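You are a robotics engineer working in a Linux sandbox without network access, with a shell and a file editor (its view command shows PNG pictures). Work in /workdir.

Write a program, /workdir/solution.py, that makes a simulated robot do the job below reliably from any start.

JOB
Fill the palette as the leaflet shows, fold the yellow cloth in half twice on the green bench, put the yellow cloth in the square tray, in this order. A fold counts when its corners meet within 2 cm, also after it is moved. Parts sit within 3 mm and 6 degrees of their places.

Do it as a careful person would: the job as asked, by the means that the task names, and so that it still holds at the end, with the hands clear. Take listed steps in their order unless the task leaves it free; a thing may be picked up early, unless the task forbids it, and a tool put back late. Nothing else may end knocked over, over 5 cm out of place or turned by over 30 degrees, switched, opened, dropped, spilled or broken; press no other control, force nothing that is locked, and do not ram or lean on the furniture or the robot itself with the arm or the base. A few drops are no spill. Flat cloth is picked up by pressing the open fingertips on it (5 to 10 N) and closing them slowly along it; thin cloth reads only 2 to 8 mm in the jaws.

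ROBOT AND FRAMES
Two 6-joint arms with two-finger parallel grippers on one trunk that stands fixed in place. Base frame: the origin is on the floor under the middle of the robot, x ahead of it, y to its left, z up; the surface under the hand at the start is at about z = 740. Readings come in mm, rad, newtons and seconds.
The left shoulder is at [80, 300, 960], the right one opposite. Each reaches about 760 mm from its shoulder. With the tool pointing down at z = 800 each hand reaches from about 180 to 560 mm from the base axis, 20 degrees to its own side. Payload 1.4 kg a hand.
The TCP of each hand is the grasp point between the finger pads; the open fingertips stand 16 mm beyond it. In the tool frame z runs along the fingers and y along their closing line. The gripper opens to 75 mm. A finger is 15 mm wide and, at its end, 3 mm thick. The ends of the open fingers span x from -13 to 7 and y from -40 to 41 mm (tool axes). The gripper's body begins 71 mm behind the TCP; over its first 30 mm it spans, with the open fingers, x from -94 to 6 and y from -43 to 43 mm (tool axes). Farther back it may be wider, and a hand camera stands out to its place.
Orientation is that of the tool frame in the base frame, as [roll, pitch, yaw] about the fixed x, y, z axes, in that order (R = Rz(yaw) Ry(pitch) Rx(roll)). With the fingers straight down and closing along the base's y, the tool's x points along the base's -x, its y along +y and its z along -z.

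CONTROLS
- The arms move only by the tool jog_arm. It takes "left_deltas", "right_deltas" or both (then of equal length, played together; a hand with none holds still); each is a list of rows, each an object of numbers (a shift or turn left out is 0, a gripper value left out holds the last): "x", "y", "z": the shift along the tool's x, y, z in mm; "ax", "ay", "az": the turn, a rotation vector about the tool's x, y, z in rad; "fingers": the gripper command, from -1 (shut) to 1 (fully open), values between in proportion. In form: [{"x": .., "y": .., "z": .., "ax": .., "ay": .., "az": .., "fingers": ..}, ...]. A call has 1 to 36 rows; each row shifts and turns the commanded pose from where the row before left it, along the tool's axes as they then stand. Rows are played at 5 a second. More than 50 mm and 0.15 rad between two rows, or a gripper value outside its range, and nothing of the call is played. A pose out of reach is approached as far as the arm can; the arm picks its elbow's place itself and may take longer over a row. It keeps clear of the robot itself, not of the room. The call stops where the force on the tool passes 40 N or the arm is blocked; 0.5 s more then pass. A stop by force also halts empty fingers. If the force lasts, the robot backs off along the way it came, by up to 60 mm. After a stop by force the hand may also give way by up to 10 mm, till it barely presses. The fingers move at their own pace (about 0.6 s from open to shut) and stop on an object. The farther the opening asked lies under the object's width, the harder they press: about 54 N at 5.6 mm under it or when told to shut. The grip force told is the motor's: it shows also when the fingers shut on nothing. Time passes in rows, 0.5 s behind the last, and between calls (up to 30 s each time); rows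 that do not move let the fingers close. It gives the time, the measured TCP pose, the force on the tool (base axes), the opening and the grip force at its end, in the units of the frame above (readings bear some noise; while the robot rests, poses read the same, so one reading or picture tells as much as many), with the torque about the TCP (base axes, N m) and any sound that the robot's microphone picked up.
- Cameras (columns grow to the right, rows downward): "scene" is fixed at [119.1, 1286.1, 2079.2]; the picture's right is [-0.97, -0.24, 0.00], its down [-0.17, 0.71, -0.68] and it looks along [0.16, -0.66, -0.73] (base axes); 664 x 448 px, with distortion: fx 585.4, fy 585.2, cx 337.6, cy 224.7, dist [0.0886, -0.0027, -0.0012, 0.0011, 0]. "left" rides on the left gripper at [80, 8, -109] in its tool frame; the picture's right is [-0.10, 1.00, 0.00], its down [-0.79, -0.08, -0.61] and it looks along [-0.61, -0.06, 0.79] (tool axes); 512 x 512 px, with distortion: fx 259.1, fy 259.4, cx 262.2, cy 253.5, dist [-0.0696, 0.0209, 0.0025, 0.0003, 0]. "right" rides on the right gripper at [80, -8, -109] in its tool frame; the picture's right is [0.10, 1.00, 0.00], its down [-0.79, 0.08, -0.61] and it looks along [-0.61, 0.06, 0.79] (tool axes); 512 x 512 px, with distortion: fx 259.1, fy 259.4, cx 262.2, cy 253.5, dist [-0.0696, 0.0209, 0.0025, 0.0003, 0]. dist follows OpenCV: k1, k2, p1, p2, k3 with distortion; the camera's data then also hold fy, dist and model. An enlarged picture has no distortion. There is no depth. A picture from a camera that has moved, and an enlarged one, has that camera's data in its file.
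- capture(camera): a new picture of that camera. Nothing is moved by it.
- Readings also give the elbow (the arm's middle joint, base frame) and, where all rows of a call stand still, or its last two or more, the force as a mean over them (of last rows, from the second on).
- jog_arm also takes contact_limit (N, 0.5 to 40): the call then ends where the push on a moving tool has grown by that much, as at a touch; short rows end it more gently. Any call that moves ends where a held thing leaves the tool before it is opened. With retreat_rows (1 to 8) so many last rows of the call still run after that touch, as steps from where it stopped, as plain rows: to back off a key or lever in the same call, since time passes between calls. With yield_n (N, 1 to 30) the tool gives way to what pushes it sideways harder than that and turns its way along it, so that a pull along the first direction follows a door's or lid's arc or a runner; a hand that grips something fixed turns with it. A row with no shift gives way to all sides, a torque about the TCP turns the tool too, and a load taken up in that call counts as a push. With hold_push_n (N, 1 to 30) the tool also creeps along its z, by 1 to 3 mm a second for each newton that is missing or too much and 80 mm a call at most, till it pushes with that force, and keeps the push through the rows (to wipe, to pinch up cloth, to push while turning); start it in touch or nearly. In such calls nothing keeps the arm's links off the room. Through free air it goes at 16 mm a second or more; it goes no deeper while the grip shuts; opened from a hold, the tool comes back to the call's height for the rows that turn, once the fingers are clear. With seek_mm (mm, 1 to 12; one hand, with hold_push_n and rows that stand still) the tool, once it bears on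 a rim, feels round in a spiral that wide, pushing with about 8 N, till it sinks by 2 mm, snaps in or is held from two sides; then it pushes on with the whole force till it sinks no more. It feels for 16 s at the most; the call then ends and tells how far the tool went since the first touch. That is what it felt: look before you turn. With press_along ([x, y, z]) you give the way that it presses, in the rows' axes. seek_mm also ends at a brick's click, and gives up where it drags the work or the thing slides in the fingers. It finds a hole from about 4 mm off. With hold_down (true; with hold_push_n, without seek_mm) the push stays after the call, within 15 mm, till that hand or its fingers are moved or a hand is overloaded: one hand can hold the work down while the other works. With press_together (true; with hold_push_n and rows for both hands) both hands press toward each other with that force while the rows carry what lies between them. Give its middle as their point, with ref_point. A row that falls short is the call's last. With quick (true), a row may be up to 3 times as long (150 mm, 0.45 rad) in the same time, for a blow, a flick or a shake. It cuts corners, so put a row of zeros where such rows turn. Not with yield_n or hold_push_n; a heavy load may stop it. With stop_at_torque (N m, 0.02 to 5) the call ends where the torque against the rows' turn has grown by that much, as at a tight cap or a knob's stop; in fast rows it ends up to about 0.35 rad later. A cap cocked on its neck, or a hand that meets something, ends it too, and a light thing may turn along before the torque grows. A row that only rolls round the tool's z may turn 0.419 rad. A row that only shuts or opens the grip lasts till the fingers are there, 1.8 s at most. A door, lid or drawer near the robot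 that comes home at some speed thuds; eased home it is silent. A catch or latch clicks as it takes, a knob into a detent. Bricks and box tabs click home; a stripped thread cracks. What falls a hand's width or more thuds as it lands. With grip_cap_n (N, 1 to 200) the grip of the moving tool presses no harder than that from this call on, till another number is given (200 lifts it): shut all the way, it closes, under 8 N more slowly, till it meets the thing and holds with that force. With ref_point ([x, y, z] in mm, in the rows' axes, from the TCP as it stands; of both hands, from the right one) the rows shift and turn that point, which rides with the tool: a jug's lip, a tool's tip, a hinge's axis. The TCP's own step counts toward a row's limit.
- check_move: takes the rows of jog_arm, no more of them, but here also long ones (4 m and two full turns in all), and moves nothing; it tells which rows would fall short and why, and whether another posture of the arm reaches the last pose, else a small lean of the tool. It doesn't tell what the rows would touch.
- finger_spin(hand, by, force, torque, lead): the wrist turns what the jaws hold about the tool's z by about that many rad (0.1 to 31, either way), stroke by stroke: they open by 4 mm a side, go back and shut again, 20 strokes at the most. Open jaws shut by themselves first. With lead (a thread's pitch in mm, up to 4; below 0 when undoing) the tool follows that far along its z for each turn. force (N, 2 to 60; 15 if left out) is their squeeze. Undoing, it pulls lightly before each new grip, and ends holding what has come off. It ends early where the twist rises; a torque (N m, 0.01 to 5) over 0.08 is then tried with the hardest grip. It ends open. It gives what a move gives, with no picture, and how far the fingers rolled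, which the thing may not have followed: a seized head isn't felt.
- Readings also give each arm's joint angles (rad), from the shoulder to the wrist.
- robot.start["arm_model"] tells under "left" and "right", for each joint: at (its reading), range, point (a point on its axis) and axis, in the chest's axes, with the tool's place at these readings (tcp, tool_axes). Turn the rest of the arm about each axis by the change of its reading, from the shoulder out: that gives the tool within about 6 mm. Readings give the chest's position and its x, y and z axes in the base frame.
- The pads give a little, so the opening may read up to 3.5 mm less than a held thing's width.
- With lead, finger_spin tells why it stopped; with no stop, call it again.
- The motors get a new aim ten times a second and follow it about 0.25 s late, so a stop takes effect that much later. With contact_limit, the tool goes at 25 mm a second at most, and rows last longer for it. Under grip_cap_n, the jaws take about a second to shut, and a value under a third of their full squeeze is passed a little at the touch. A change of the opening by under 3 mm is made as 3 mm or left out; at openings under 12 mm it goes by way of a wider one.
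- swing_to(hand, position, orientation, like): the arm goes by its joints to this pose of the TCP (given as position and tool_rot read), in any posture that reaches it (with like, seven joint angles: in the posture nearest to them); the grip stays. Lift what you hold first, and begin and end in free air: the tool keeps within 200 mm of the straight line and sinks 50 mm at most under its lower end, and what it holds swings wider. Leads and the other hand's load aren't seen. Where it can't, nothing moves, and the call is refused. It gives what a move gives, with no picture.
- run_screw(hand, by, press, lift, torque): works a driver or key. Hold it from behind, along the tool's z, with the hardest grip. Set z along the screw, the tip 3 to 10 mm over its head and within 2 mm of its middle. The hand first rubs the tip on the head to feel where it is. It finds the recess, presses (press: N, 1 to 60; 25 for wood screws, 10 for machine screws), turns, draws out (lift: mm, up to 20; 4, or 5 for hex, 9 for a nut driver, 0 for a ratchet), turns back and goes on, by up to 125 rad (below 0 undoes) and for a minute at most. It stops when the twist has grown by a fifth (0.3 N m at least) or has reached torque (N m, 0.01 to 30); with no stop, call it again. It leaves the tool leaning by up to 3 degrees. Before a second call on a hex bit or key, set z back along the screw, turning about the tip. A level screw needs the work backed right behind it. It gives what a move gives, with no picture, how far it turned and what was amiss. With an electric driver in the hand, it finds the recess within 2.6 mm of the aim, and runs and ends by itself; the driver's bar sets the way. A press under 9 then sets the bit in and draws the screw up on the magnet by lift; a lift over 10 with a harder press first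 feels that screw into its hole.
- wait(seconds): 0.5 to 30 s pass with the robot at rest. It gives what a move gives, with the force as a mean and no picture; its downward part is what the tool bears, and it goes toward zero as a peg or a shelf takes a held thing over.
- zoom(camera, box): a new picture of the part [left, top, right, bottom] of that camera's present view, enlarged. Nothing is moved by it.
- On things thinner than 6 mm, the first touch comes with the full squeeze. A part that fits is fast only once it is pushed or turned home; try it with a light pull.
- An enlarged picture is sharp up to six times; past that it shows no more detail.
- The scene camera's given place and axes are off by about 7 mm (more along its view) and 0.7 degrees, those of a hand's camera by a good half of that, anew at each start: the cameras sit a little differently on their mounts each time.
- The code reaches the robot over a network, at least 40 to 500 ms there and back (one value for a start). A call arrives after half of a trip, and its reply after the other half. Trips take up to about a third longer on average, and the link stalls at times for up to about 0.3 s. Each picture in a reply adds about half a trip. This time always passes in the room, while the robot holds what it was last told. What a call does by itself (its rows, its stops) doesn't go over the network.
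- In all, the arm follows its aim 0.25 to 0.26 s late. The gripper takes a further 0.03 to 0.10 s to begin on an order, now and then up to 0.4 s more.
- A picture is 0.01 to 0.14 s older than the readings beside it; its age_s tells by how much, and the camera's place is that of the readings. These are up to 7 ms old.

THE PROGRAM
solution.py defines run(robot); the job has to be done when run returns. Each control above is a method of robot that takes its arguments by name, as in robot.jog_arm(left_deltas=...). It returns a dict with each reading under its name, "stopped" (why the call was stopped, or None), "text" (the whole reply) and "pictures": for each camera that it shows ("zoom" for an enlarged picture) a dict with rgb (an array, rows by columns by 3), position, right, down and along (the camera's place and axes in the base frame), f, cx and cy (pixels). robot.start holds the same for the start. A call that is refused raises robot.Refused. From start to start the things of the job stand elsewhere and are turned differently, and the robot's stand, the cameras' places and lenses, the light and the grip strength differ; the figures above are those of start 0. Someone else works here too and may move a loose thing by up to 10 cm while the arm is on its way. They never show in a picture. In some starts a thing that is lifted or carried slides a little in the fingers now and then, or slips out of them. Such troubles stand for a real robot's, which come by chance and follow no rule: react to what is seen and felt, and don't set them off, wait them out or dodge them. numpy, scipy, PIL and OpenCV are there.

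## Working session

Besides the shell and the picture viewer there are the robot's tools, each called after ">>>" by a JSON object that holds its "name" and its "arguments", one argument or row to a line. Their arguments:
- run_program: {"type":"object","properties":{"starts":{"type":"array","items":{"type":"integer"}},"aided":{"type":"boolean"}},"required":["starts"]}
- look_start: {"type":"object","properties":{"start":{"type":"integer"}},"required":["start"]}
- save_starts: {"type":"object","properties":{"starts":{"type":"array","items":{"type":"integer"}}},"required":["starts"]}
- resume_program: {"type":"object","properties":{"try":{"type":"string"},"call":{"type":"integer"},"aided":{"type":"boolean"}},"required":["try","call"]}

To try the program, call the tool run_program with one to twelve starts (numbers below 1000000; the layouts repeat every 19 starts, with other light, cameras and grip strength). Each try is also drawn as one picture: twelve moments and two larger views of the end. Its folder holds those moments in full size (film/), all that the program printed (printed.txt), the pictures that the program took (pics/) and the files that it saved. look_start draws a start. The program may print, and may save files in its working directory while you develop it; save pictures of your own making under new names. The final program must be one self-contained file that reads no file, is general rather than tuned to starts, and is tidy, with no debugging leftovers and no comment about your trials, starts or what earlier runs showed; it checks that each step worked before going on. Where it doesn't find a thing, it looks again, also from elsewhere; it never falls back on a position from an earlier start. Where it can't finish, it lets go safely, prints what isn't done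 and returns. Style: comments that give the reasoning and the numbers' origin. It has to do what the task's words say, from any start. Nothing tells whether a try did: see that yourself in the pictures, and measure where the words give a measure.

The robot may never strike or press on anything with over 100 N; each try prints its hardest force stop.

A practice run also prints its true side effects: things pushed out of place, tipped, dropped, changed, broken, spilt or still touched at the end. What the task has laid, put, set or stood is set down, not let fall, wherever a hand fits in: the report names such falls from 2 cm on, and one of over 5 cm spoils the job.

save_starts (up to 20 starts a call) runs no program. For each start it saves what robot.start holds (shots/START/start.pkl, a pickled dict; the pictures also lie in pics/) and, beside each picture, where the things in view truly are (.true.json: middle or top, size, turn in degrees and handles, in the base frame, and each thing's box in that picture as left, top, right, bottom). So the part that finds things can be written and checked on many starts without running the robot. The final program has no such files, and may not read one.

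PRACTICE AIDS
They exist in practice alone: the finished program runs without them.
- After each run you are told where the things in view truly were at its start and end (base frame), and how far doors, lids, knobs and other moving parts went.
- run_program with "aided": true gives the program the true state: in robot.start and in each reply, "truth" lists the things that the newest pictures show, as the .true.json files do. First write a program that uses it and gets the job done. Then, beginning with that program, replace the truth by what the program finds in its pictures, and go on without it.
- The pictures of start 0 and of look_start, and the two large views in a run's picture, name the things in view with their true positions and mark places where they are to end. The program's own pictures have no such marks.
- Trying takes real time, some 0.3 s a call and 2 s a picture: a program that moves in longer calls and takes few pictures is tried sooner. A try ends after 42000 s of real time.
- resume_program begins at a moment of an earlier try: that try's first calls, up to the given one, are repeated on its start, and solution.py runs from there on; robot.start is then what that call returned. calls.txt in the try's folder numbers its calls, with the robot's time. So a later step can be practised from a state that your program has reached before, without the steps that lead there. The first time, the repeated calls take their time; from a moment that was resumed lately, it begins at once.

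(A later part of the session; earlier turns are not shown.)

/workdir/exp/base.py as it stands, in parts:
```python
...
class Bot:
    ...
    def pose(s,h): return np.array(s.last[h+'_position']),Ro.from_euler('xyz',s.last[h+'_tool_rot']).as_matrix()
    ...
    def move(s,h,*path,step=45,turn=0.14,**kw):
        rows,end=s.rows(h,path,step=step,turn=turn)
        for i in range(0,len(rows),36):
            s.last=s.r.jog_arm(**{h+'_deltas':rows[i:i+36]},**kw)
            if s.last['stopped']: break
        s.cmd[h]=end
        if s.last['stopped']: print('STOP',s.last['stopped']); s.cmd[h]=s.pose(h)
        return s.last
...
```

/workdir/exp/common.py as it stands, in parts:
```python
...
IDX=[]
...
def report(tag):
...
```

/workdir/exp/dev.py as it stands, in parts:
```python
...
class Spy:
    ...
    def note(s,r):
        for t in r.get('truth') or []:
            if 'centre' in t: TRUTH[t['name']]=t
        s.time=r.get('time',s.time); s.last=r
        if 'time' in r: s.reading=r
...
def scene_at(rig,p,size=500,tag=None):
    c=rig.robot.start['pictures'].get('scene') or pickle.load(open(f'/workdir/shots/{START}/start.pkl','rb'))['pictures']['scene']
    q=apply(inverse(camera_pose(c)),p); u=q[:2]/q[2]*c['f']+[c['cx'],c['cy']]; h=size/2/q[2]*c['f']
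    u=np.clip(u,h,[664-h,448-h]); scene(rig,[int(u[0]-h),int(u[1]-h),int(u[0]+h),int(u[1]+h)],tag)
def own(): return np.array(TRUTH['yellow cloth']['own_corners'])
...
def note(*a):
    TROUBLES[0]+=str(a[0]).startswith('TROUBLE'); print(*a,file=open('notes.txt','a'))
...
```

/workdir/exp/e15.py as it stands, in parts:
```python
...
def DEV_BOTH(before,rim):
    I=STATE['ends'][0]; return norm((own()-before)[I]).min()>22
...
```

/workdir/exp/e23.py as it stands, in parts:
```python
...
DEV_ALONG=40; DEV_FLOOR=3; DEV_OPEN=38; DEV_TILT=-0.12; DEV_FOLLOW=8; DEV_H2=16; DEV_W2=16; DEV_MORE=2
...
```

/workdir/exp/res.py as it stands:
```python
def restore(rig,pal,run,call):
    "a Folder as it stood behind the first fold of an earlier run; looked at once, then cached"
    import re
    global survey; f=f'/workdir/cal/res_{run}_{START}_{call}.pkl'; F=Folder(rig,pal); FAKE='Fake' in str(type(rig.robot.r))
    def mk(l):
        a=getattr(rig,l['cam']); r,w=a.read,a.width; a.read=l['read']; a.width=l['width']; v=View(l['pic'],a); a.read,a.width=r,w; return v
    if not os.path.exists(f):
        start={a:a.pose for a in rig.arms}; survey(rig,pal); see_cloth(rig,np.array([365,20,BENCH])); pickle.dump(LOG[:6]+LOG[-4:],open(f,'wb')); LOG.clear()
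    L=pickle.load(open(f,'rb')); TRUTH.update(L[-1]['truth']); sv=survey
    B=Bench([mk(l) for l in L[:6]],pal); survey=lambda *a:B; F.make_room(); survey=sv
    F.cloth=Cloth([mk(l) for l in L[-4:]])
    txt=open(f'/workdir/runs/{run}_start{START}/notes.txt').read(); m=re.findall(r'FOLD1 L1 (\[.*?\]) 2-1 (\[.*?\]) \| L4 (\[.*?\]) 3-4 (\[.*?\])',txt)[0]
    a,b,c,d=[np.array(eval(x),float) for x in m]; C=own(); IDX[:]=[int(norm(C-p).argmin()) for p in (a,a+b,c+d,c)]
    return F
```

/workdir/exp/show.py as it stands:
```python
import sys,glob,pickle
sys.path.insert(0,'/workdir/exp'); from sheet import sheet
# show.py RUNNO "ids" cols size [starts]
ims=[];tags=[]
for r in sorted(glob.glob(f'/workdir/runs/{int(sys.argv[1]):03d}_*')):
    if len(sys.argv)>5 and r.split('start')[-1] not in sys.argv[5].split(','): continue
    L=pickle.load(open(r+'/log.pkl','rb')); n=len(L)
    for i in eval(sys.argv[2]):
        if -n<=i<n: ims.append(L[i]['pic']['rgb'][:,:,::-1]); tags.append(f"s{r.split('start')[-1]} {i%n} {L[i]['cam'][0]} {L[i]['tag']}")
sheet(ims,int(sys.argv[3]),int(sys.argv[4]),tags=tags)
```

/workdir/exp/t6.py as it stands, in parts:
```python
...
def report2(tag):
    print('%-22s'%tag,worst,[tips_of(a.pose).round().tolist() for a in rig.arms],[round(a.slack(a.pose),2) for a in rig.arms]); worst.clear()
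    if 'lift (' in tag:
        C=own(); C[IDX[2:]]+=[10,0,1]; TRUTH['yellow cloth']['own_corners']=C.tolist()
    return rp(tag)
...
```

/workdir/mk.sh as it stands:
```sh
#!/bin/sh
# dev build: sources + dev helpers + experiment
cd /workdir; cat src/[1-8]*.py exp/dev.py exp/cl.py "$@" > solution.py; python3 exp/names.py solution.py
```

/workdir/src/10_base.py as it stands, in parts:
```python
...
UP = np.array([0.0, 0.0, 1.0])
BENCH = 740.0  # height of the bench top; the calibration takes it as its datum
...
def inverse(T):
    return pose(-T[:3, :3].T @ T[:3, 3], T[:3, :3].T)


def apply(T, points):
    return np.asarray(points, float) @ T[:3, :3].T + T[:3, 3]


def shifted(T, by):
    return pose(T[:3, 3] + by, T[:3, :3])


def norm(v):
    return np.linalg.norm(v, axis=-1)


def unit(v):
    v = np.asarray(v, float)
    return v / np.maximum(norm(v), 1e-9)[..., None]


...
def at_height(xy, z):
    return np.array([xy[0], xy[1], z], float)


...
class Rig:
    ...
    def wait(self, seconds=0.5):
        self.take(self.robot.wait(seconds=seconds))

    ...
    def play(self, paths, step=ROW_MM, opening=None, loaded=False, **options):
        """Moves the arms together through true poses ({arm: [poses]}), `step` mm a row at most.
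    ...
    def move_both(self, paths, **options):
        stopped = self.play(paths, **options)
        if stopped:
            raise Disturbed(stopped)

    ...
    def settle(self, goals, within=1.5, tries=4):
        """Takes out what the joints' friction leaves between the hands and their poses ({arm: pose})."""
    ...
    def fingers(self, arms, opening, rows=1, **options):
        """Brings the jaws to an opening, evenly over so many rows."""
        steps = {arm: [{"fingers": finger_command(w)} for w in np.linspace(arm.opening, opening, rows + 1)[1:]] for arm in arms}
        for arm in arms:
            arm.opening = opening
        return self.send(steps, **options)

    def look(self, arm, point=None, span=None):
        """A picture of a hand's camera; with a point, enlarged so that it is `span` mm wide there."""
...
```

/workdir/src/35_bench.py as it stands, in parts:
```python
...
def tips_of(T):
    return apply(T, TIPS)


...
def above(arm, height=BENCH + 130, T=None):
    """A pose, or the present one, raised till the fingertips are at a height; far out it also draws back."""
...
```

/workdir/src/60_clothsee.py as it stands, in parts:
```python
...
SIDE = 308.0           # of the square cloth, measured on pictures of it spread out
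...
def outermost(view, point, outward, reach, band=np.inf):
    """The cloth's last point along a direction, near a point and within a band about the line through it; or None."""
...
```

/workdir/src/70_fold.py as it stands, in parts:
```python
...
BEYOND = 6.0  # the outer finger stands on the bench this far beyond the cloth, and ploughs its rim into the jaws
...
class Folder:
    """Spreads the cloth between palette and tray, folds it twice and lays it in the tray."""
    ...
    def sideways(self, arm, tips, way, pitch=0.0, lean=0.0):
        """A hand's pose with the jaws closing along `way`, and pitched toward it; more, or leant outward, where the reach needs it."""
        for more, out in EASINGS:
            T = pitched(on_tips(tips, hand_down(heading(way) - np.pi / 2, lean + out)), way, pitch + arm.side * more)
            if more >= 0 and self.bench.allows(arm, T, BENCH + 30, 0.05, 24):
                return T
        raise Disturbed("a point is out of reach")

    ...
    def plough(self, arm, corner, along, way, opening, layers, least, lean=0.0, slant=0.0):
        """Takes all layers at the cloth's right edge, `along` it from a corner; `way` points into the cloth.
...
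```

View /workdir/v/a.png

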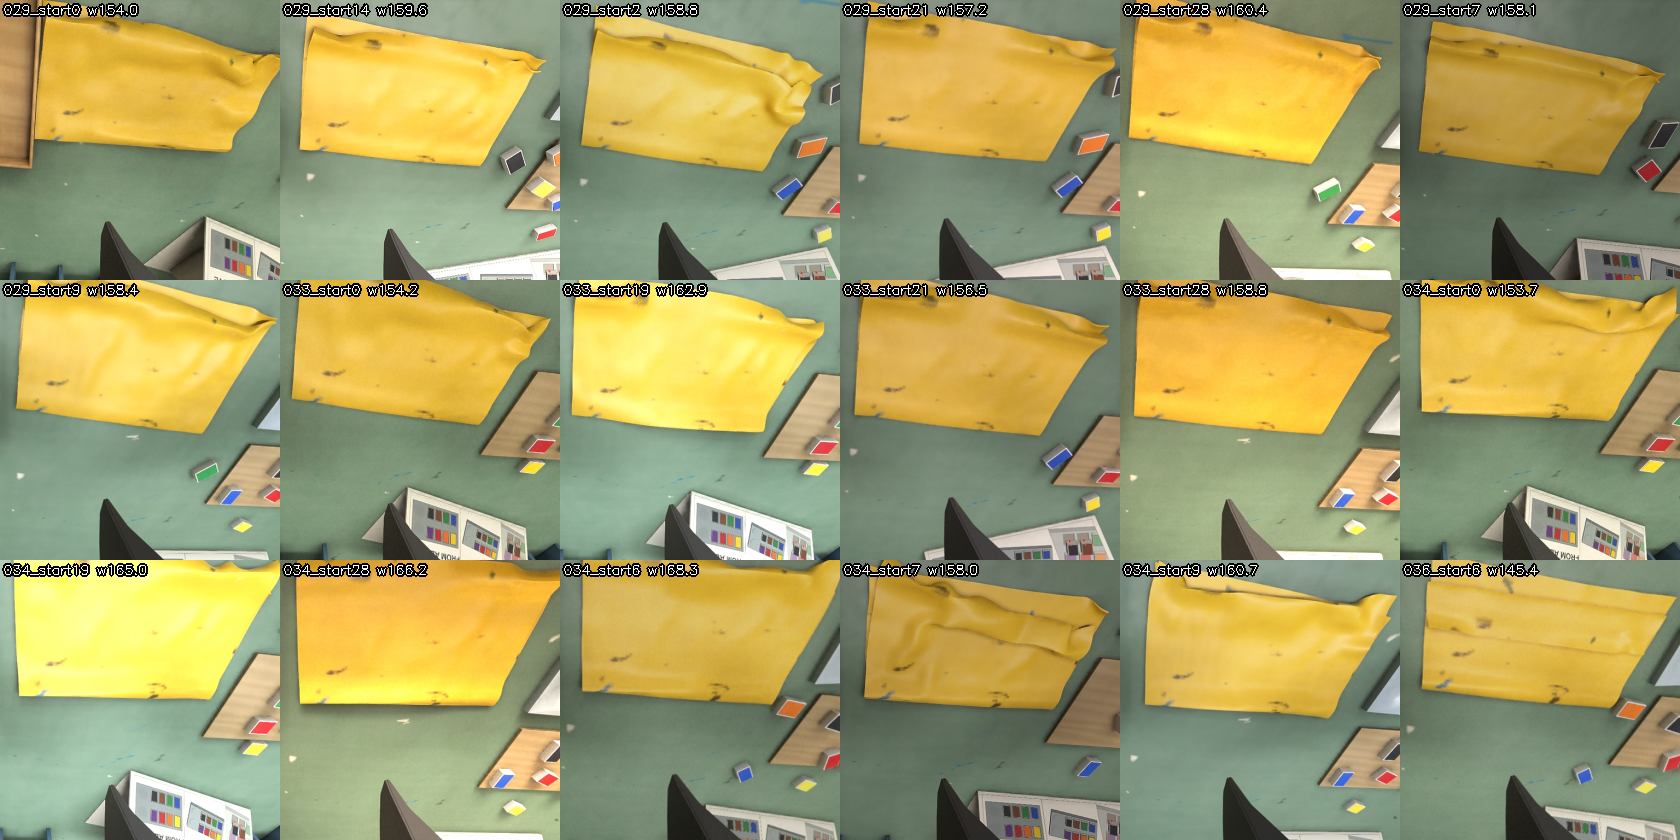

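```bash
cd /workdir
grep -n "def fold_once" -A32 src_029/70_fold.py | cut -c1-170
cat > exp/e25.py <<'EOF'
def shots(F,p,size=260,scene=True):
    rig=F.rig; rig.look(rig.right,p,size*0.6)
    if scene: scene_at(rig,p,size)
def fold_again(self):
    rig, frame = self.rig, self.cloth.frame()
    left, right = rig.arms
    way = unit(frame[2] + frame[3] - frame[0] - frame[1])
    far = np.cross(way, UP); held=lambda:apply(inverse(right.pose),own()[IDX][2:]).round().tolist()
    rig.move_both({right: [above(right), self.sideways(right, frame[0] - way * 130 + far * 40 + UP * 110, way, -0.7)],
                   left: [above(left), self.sideways(left, frame[1] + way * 110 + UP * 110, way)]}, opening=DEV_OPEN)
    rig.move(left, self.sideways(left, frame[1] - far * 22 + UP * 90, way))
    self.plough(left, frame[1], -far * 22, way, DEV_BITE, 2, 1.2)
    start = tips_of(left.pose); report('  pinched')
    h,s,n=DEV_LIFT; lifted=lambda k,p: self.sideways(left, start + (way*s - far*n + UP*h)*k, way, p, DEV_LL)
    rig.move(left, lifted(0.4,0.3), lifted(0.7,0.9), lifted(1,0.9), step=15)
    def shovel(tip,opening):
        T=self.sideways(right, tip+UP*15, way, DEV_RP, DEV_RL)
        return shifted(T, T[:3,1]*np.sign(T[:3,1]@way)*(opening/2+1.5)-UP*15)
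    rig.move(right, shovel(frame[0] + far*55 - way*30 + UP*45, DEV_OPEN)); report('  lift')
    corner=outermost(rig.look(right,frame[0]+far*30,170),frame[0]+far*15,-unit(way+far),50); scene_at(rig,frame[0]+far*45,260)
    C=own()[IDX]; note('   corner seen',corner,'true',C[3],C[2],'left tips',tips_of(left.pose))
    corner=at_height(corner,BENCH); rim=unit(unit(at_height(tips_of(left.pose)-corner,0))+far)
    at=lambda along,inside,up,opening=DEV_OPEN: shovel(corner+rim*along+way*inside+UP*up,opening)
    rig.move(right, at(DEV_FIRST,-12,16), step=15); rig.settle({right:at(DEV_FIRST,-12,16)},1.5,2)
    rig.play({right:[at(DEV_FIRST,-12,DEV_UP), at(DEV_FIRST-3,DEV_IN-2,DEV_UP)]},step=6); report('  under'); note('   tips',tips_of(right.pose)-tips_of(at(DEV_FIRST-3,DEV_IN-2,DEV_UP)),right.force); shots(self,corner+rim*30,200,False)
    rig.play({right:[at(DEV_ALONG,DEV_IN,DEV_UP)]},step=6); report('  slid'); note('   tips',tips_of(right.pose)-tips_of(at(DEV_ALONG,DEV_IN,DEV_UP)),right.force); shots(self,corner+rim*30,200,False)
    for w in (DEV_OPEN*0.6,DEV_OPEN*0.3,0): rig.play({right:[at(DEV_ALONG,DEV_IN,DEV_UP+4,w)]},step=5,opening=w)
    rig.fingers([right],0,2); report('  gripped w %.1f'%right.width); note('   held',held()); shots(self,corner+rim*30,200,False)
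    bite=tips_of(right.pose)-corner; along=norm(bite[:2]-way[:2]*DEV_IN); flap={right:DEV_IN+2,left:DEV_BITE-BEYOND-4}
    apart=norm(tips_of(left.pose)-tips_of(right.pose))-4; note('   bite',bite,'along',round(along),'apart',round(apart))
    C=own()[IDX]; lower=at_height((C[0]+C[1])/2,BENCH)
    offs={right:far*along-way*flap[right], left:far*(along+apart)-way*flap[left]}
    first=lower-way*(SIDE-2*flap[right])+far*((frame[0]-frame[3])@far)
    def over(short,up,k):
        poses={}
        for arm in rig.arms:
            share=1-short/(SIDE-2*flap[right]); turns=np.array(DEV_TURNS[arm.name]); turns=turns[0]+k*(turns[1]-turns[0])
            poses[arm]=self.sideways(arm, first+share*(lower-first)+offs[arm]+way*(arm is left)*(1-share)*2*(flap[left]-flap[right])+UP*up, way, *turns)
        return poses
    def go(*stations,step=22): rig.move_both({arm:[over(*s)[arm] for s in stations] for arm in rig.arms},step=step)
    go((245,62,0.1),step=15); report('  up'); note('   held',held()); shots(self,tips_of(right.pose))
    C=own()[IDX]
    if min(C[2:,2])<BENCH+15 and not FAKE: return None
    go((195,100,0.3),(135,115,0.6)); report('  mid'); shots(self,tips_of(right.pose)-UP*40)
    go((85,108,0.8),(50,85,1)); report('  close'); note('   held',held(),'seen',outermost(rig.look(right,lower,200),lower,unit(way-far),50)); scene_at(rig,lower,260)
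    C=own()[IDX]; lower=at_height((C[0]+C[1])/2,BENCH)+way*DEV_MORE
    go((30,58,1),(10,34,1),step=12); report('  low'); shots(self,lower)
    go((0,DEV_H2,1),step=12); rig.settle(over(0,DEV_H2,1),2.5,1)
    report('  over'); note('   tips', [tips_of(arm.pose) for arm in rig.arms],'held',held()); shots(self,lower)
    rig.fingers([left], 24, 2)
    rig.move(left, shifted(left.pose, UP * 10 - left.pose[:3, 2] * 45), step=12); report('  left off')
    rig.fingers([right], DEV_W2, 2); report('  open'); rig.look(right,lower,150)
    rig.move(right, shifted(right.pose, UP * 40), step=10)
    report('  free'); shots(self,lower)
    rig.move_both({arm: [above(arm, BENCH + 100, shifted(arm.pose, way * arm.side * 30))] for arm in rig.arms})
    return lower
Folder.fold_again=fold_again
DEV_PINCH2=pinch; DEV_BOTH=lambda arm:True
DEV_BITE=34; DEV_LIFT=(62,12,6); DEV_LL=0.2; DEV_RP=-0.7; DEV_RL=0.1; DEV_OPEN=40; DEV_FIRST=52; DEV_ALONG=30; DEV_IN=13; DEV_UP=2
DEV_H2=18; DEV_W2=36; DEV_MORE=2
DEV_TURNS=dict(left=[(0.9,0.1),(0.95,0.0)],right=[(-0.7,0.1),(-0.05,0.1)])
def main(rig,pal):
    global FAKE; FAKE='Fake' in str(type(rig.robot.r))
    LIMIT[:]=[520,3,time.time()-T0+1500]; F=restore(rig,pal,'036',158); L,R=rig.arms; t0=time.time()
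    TAG[0]='fold2'; rig.wait(); low=F.fold_again()
    if low is None: print('not both'); return
    TAG[0]='stack'; print('fold2',np.round(report('FOLD2')),round(time.time()-t0))
EOF
cat > dry.sh <<'EOF'
#!/bin/sh
# dry run of a resumed experiment, then the real build
cd /workdir; ./mk.sh exp/common.py exp/res.py $1 >/dev/null; python3 exp/t6.py ${2:-25} | sed 's/np.float64//g' | cut -c1-150
EOF
chmod +x dry.sh; sed -i "s/if 'lift (' in tag/if 'lift' in tag/" exp/t6.py; ./dry.sh exp/e25.py
```

```text
276:    def fold_once(self):
277-        """Hangs the cloth from its near edge, lays the lower half on the bench and the upper half onto it; tells whether it could."""
278-        rig, hem = self.rig, self.place[0] - SIDE / 2 + 8
279-        wavy = max(0, SIDE - norm(self.holds[rig.left].end.point - self.holds[rig.right].end.point))
280-        half = self.hang(hem + 10, (self.span() + wavy) / 2 + 2)
281-        for _ in range(3):
282-            corners = self.lay_hem(half)
283-            if corners:
284-                break
285-            self.carry(half, (hem + 130, 200), (hem + 10, SIDE + 20), (hem + 10, SIDE + 5), step=35)
286-            rig.wait(1.0)
287-        else:
288-            self.lay_out(half, -1)
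289-            return False
290-
291-        def over(corners, ahead, up):
292-            along = heading(corners[rig.left] - corners[rig.right]) - np.pi / 2
293-            middle = at_height(sum(corners.values()) / 2, BENCH + up) + level(along) * ahead
294-            apart = min(half, norm(corners[rig.left] - corners[rig.right]) / 2 - ASIDE + 3)
295-            return {arm: self.holding(arm, middle + level(along + np.pi / 2) * arm.side * apart, along) for arm in rig.arms}
296-
297-        rig.move_both({arm: [T] for arm, T in over(corners, TAB + 18, 32).items()}, step=14)
298-        last = self.sight_hem(corners, 26)
299-        corners = {arm: corner for arm, (_, corner) in last.items()} if last else corners
300-        report('  close'); DEV_HEM(corners)
301-        goals = over(corners, TAB, 14)
302-        rig.move_both({arm: [T] for arm, T in goals.items()}, step=10)
303-        rig.settle(goals, 2, 2)
304-        report('  over'); note('   tips', [tips_of(arm.pose) for arm in goals])
305-        self.let_go(rig.arms)
306-        return True
307-
308-    # ---- the second fold, and the tray
  pinched              {'wrist': 266, 'x': 249, 'gap': 61} [[417.0, -115.0, 755.0], [336.0, -276.0, 850.0]] [(0.09), (0.49)]
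  lift                 {'gap': 78, 'wrist': 278, 'x': 256} [[411.0, -103.0, 817.0], [348.0, -160.0, 799.0]] [(0.45), (0.59)]
  under                {'gap': 13, 'wrist': 287, 'x': 244} [[411.0, -103.0, 817.0], [355.0, -109.0, 756.0]] [(0.45), (0.59)]
  slid                 {'gap': 11, 'wrist': 283, 'x': 230} [[411.0, -103.0, 817.0], [336.0, -111.0, 756.0]] [(0.45), (0.62)]
  gripped w 4.0        {'gap': 26, 'wrist': 289, 'x': 225} [[411.0, -103.0, 817.0], [337.0, -127.0, 747.0]] [(0.45), (0.62)]
  up                   {'gap': 42, 'wrist': 291, 'x': 216} [[419.0, -87.0, 802.0], [319.0, -96.0, 802.0]] [(0.42), (0.63)]
  mid                  {'gap': 36, 'wrist': 254, 'x': 307} [[417.0, 16.0, 855.0], [317.0, 14.0, 855.0]] [(0.46), (0.45)]
  close                {'gap': 12, 'wrist': 220, 'x': 306} [[415.0, 95.0, 825.0], [315.0, 99.0, 825.0]] [(0.46), (0.23)]
  low                  {'gap': 8, 'wrist': 213, 'x': 300} [[414.0, 135.0, 774.0], [314.0, 141.0, 774.0]] [(0.45), (0.16)]
  over                 {'gap': 8, 'wrist': 212, 'x': 298} [[414.0, 144.0, 758.0], [314.0, 151.0, 758.0]] [(0.45), (0.13)]
  left off             {'gap': 6, 'wrist': 212, 'x': 297} [[413.0, 181.0, 794.0], [314.0, 151.0, 758.0]] [(0.43), (0.13)]
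  open                 {'gap': 14, 'wrist': 229, 'x': 297} [[413.0, 181.0, 794.0], [314.0, 151.0, 758.0]] [(0.43), (0.13)]
  free                 {'gap': 18, 'wrist': 231, 'x': 298} [[413.0, 181.0, 794.0], [314.0, 151.0, 798.0]] [(0.43), (0.1)]
FOLD2                  {'gap': 55, 'wrist': 265, 'x': 304} [[412.0, 211.0, 840.0], [314.0, 121.0, 840.0]] [(0.4), (0.16)]
fold2 [  5.   8. 302. 304. 304. 306.] 2
```

```bash
cd /workdir; SHOW=14 ./dry.sh exp/e25.py | awk 'NR%3==1' | cut -c1-220; SHOW=14 python3 exp/t6.py 25 | grep array | awk 'NR%4==1' | sed 's/array//g' | cut -c1-200
```

```text
  pinched              {'wrist': 266, 'x': 249, 'gap': 61} [[417.0, -115.0, 755.0], [336.0, -276.0, 850.0]] [(0.09), (0.49)]
  under                {'gap': 13, 'wrist': 287, 'x': 244} [[411.0, -103.0, 817.0], [355.0, -109.0, 756.0]] [(0.45), (0.59)]
  gripped w 4.0        {'gap': 26, 'wrist': 289, 'x': 225} [[411.0, -103.0, 817.0], [337.0, -127.0, 747.0]] [(0.45), (0.62)]
      35 12 [(array([415.,  84., 833.]), array([  8., -44., -72.])), (array([315.,  87., 833.]), array([-96.,  44., -68.]))]
      38 9 [(array([415., 109., 807.]), array([  8., -44., -76.])), (array([314., 113., 807.]), array([-96.,  44., -68.]))]
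      38 8 [(array([414., 128., 782.]), array([  8., -44., -76.])), (array([314., 134., 782.]), array([-96.,  44., -68.]))]
  over                 {'gap': 8, 'wrist': 212, 'x': 298} [[414.0, 144.0, 758.0], [314.0, 151.0, 758.0]] [(0.45), (0.13)]
      45 8 [(array([414., 159., 772.]), array([  8., -40., -60.])), (array([314., 151., 758.]), array([-96.,  44., -68.]))]
  left off             {'gap': 6, 'wrist': 212, 'x': 297} [[413.0, 181.0, 794.0], [314.0, 151.0, 758.0]] [(0.43), (0.13)]
FOLD2                  {'gap': 55, 'wrist': 265, 'x': 304} [[412.0, 211.0, 840.0], [314.0, 121.0, 840.0]] [(0.4), (0.16)]
      17 13 [(([ 411., -103.,  817.]), ([ 8., -6., 16.])), (([ 356., -115.,  756.]), ([-48.,  36., -32.]))]
      38 9 [(([415., 109., 807.]), ([  8., -44., -76.])), (([314., 113., 807.]), ([-96.,  44., -68.]))]
      41 8 [(([414., 139., 766.]), ([  8., -44., -80.])), (([314., 146., 766.]), ([-96.,  44., -68.]))]
      45 10 [(([413., 166., 780.]), ([  8., -36., -48.])), (([314., 151., 758.]), ([-96.,  44., -68.]))]
```

```bash
cd /workdir; sed -i "s/DEV_RL=0.1;/DEV_RL=0.25;/; s/DEV_TURNS=.*/DEV_TURNS=dict(left=[(0.9,0.15),(0.95,0.05)],right=[(-0.7,0.2),(-0.1,0.3)])/" exp/e25.py; ./dry.sh exp/e25.py
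```

```text
  pinched              {'wrist': 266, 'x': 249, 'gap': 61} [[417.0, -115.0, 755.0], [336.0, -276.0, 850.0]] [(0.09), (0.49)]
  lift                 {'gap': 73, 'wrist': 278, 'x': 256} [[411.0, -103.0, 817.0], [348.0, -160.0, 799.0]] [(0.45), (0.64)]
  under                {'gap': 20, 'wrist': 293, 'x': 224} [[411.0, -103.0, 817.0], [355.0, -109.0, 756.0]] [(0.45), (0.64)]
  slid                 {'gap': 21, 'wrist': 289, 'x': 209} [[411.0, -103.0, 817.0], [336.0, -111.0, 756.0]] [(0.45), (0.56)]
  gripped w 4.0        {'gap': 36, 'wrist': 297, 'x': 205} [[411.0, -103.0, 817.0], [337.0, -127.0, 747.0]] [(0.45), (0.56)]
  up                   {'gap': 51, 'wrist': 298, 'x': 201} [[419.0, -87.0, 802.0], [319.0, -96.0, 802.0]] [(0.44), (0.59)]
  mid                  {'gap': 50, 'wrist': 267, 'x': 300} [[417.0, 16.0, 855.0], [317.0, 14.0, 855.0]] [(0.48), (0.51)]
  close                {'gap': 28, 'wrist': 242, 'x': 303} [[415.0, 95.0, 825.0], [315.0, 99.0, 825.0]] [(0.48), (0.33)]
  low                  {'gap': 22, 'wrist': 237, 'x': 286} [[414.0, 135.0, 774.0], [314.0, 141.0, 774.0]] [(0.48), (0.28)]
  over                 {'gap': 22, 'wrist': 236, 'x': 184} [[414.0, 144.0, 758.0], [314.0, 151.0, 758.0]] [(0.47), (0.26)]
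  left off             {'gap': 21, 'wrist': 236, 'x': 182} [[411.0, 181.0, 794.0], [314.0, 151.0, 758.0]] [(0.46), (0.26)]
  open                 {'gap': 34, 'wrist': 251, 'x': 182} [[411.0, 181.0, 794.0], [314.0, 151.0, 758.0]] [(0.46), (0.26)]
  free                 {'gap': 37, 'wrist': 253, 'x': 184} [[411.0, 181.0, 794.0], [314.0, 151.0, 798.0]] [(0.46), (0.24)]
FOLD2                  {'gap': 73, 'wrist': 285, 'x': 297} [[410.0, 211.0, 840.0], [314.0, 121.0, 840.0]] [(0.43), (0.28)]
fold2 [  5.   8. 302. 304. 304. 306.] 1
```

>>> {"name": "resume_program", "arguments": {
  "try": "036_start25",
  "call": 158,
  "aided": true
}}

```text
start 25: the program ran to its end; ended at 311 s after 94 calls; force stops 0; side effects: quay tray was pushed out of place; picture: runs/042_start25/film.png
truly, at the start (base frame, mm): china palette middle [308.0, 319.0, 748.0], turned -83.0 degrees; yellow paint pan middle [583.0, 380.0, 749.0], turned 164.0 degrees; orange paint pan middle [419.0, 216.0, 749.0], turned -5.0 degrees; red paint pan middle [509.0, 373.0, 758.0], turned 118.0 degrees; purple paint pan middle [517.0, 426.0, 758.0], turned -71.0 degrees; blue paint pan middle [560.0, 216.0, 749.0], turned -49.0 degrees; green paint pan middle [430.0, 411.0, 758.0], turned 0.0 degrees; brown paint pan middle [503.0, 499.0, 758.0], turned 125.0 degrees; black paint pan middle [433.0, 314.0, 758.0], turned 170.0 degrees; yellow cloth middle [404.0, 81.0, 760.0], its own corners [[336.0, 107.0, 741.0], [390.0, 15.0, 741.0], [444.0, -7.0, 741.0], [530.0, 174.0, 741.0]], 25% lying open; green bench top [600.0, 300.0, 740.0], turned -90.0 degrees; square tray top [339.0, -134.0, 745.0], turned -94.0 degrees; square tray middle [339.0, -134.0, 755.0], turned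 -94.0 degrees; pan board middle [465.0, 380.0, 744.0], turned -90.0 degrees
truly, at the end (base frame, mm): china palette middle [308.0, 319.0, 748.0], turned -83.0 degrees; yellow paint pan middle [583.0, 380.0, 749.0], turned 164.0 degrees; orange paint pan middle [419.0, 216.0, 749.0], turned -5.0 degrees; red paint pan middle [509.0, 373.0, 758.0], turned 118.0 degrees; purple paint pan middle [517.0, 426.0, 758.0], turned -71.0 degrees; blue paint pan middle [560.0, 216.0, 749.0], turned -49.0 degrees; green paint pan middle [430.0, 411.0, 758.0], turned 0.0 degrees; brown paint pan middle [503.0, 499.0, 758.0], turned 125.0 degrees; black paint pan middle [433.0, 314.0, 758.0], turned 170.0 degrees; yellow cloth middle [358.0, 91.0, 747.0], its own corners [[292.0, 150.0, 742.0], [285.0, 176.0, 744.0], [287.0, 161.0, 751.0], [295.0, 153.0, 742.0]], 25% lying open; green bench top [600.0, 300.0, 740.0], turned -90.0 degrees; pan board middle [465.0, 380.0, 744.0], turned -90.0 degrees; palette leaflet middle [791.0, 375.0, 873.0], turned -98.0 degrees; square tray middle [368.0, -311.0, 755.0], turned -90.0 degrees
fold2 [ 4. 14. 15. 17. 25. 27.] 321
real 324 311.4
```

```bash
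cd /workdir; r=$(ls runs | tail -1); cat runs/$r/notes.txt | cut -c1-240; python3 exp/show.py ${r:0:3} "range(0,24)" 6 280 25
```

```text
room [439.  30. 740.] tray [ 364. -315.  745.] 0.0 goal [ 371. -315.  745.] true [368.0, -311.0, 755.0] end -399
  rim left corner [ 465.  -139.4  740. ] [25.2  4.6  0. ] rim [ 443.  -140.2  740. ] log 0
  PLOUGH 34 slid [  2.3 -11.2   8.1] w 0.0 lean 0.6 -0.13 [[0, 0, 0], [0, 0, 0], [0, 0, 0], [0, 0, 0]] held [[180, 276, -88], [117, -18, -70], [124, -21, -72], [178, 278, -85]]
  rim left corner [ 455.8 -144.   740. ] [-9.2 -4.6  0. ] rim [ 433.8 -143.5  740. ] log 1
  PLOUGH 38 slid [  3.7 -10.6   8.5] w 0.0 lean 0.55 -0.13 [[0, 0, 0], [0, 0, 0], [0, 0, 0], [0, 0, 0]] held [[178, 278, -76], [115, -16, -60], [122, -19, -62], [175, 280, -73]]
  rim left corner [ 455.6 -137.2  740. ] [-0.2  6.8  0. ] rim [ 433.6 -138.4  740. ] log 2
  PLOUGH 42 slid [13.  -1.1  9.6] w 3.0 lean 0.6 0.02 [[8, -15, 1], [9, -20, -2], [18, -20, -2], [12, -15, 1]] held [[133, 275, -55], [109, -30, -67], [109, -33, -63], [127, 277, -49]]
  pinched L1 [297, 149, 749] 2-1 [-8, -2, 0] | L4 [314, -162, 741] 3-4 [-3, 3, 3] d [8, 5] top 760.0 log 3
  lift L1 [297, 149, 749] 2-1 [-8, -3, 0] | L4 [318, -160, 755] 3-4 [-4, 4, -2] d [9, 6] top 799.0 log 3
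   corner seen [ 313.8 -150.2  741.5] true [ 318. -160.  755.] [ 314. -156.  753.] left tips [431.  -95.9 786.5]
  under L1 [297, 149, 749] 2-1 [-8, -3, 0] | L4 [317, -159, 754] 3-4 [-3, 3, -3] d [9, 5] top 799.0 log 5
   tips [-0.2 -0.4  1.1] [ 0.  -0.8  1.1]
  slid L1 [297, 149, 749] 2-1 [-8, -3, 0] | L4 [313, -155, 759] 3-4 [-3, 1, -4] d [9, 5] top 799.0 log 6
   tips [ 0.   0.  -1.1] [ 0.7 -1.4 -0.6]
  gripped w 2.2 L1 [297, 149, 749] 2-1 [-8, -3, 0] | L4 [317, -155, 767] 3-4 [-9, 1, 2] d [9, 9] top 795.0 log 7
   held [[29.0, -5.0, -24.0], [20.0, -8.0, -21.0]]
   bite [30.8 22.3  7.9] along 33 apart 96
  up L1 [298, 149, 749] 2-1 [-8, -2, 0] | L4 [302, -134, 824] 3-4 [-8, -2, 0] d [8, 8] top 829.0 log 8
   held [[30.0, -5.0, -24.0], [23.0, -3.0, -21.0]]
  mid L1 [298, 149, 749] 2-1 [-8, -2, 0] | L4 [301, -21, 880] 3-4 [-8, 0, 1] d [8, 8] top 887.0 log 10
  close L1 [298, 149, 749] 2 [-8, -3, 0] 3 [-11, -79, 99] 4 [-3, -77, 100] max 127 top 854.0 log 12
   held [[33.0, -10.0, -19.0], [25.0, -8.0, -17.0]] seen [295.6 152.7 741.5]
  low L1 [299, 149, 750] 2 [-7, -2, 0] 3 [-10, -37, 46] 4 [-2, -36, 47] max 60 top 802.0 log 14
  over L1 [299, 151, 749] 2 [-5, -2, 0] 3 [-13, -28, 34] 4 [-1, -36, 31] max 48 top 786.0 log 16
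   tips [array([422.2, 127.6, 758.6]), array([325.1, 134.4, 759. ])] held [[31.0, -8.0, -19.0], [21.0, -16.0, -14.0]]
  left off L1 [299, 151, 749] 2 [-5, -2, 0] 3 [-13, -28, 34] 4 [-1, -36, 31] max 48 top 786.0 log 18
  open L1 [298, 150, 749] 2 [-6, -1, 0] 3 [-13, -5, 37] 4 [-4, -28, 28] max 40 top 788.0 log 18
  free L1 [297, 150, 748] 2 [-5, -1, 0] 3 [-12, 0, 37] 4 [-5, -23, 29] max 39 top 789.0 log 19
FOLD2 L1 [295, 153, 742] 2 [-3, -3, 0] 3 [-10, 23, 2] 4 [-7, 8, 9] max 27 top 767.0 log 21
```

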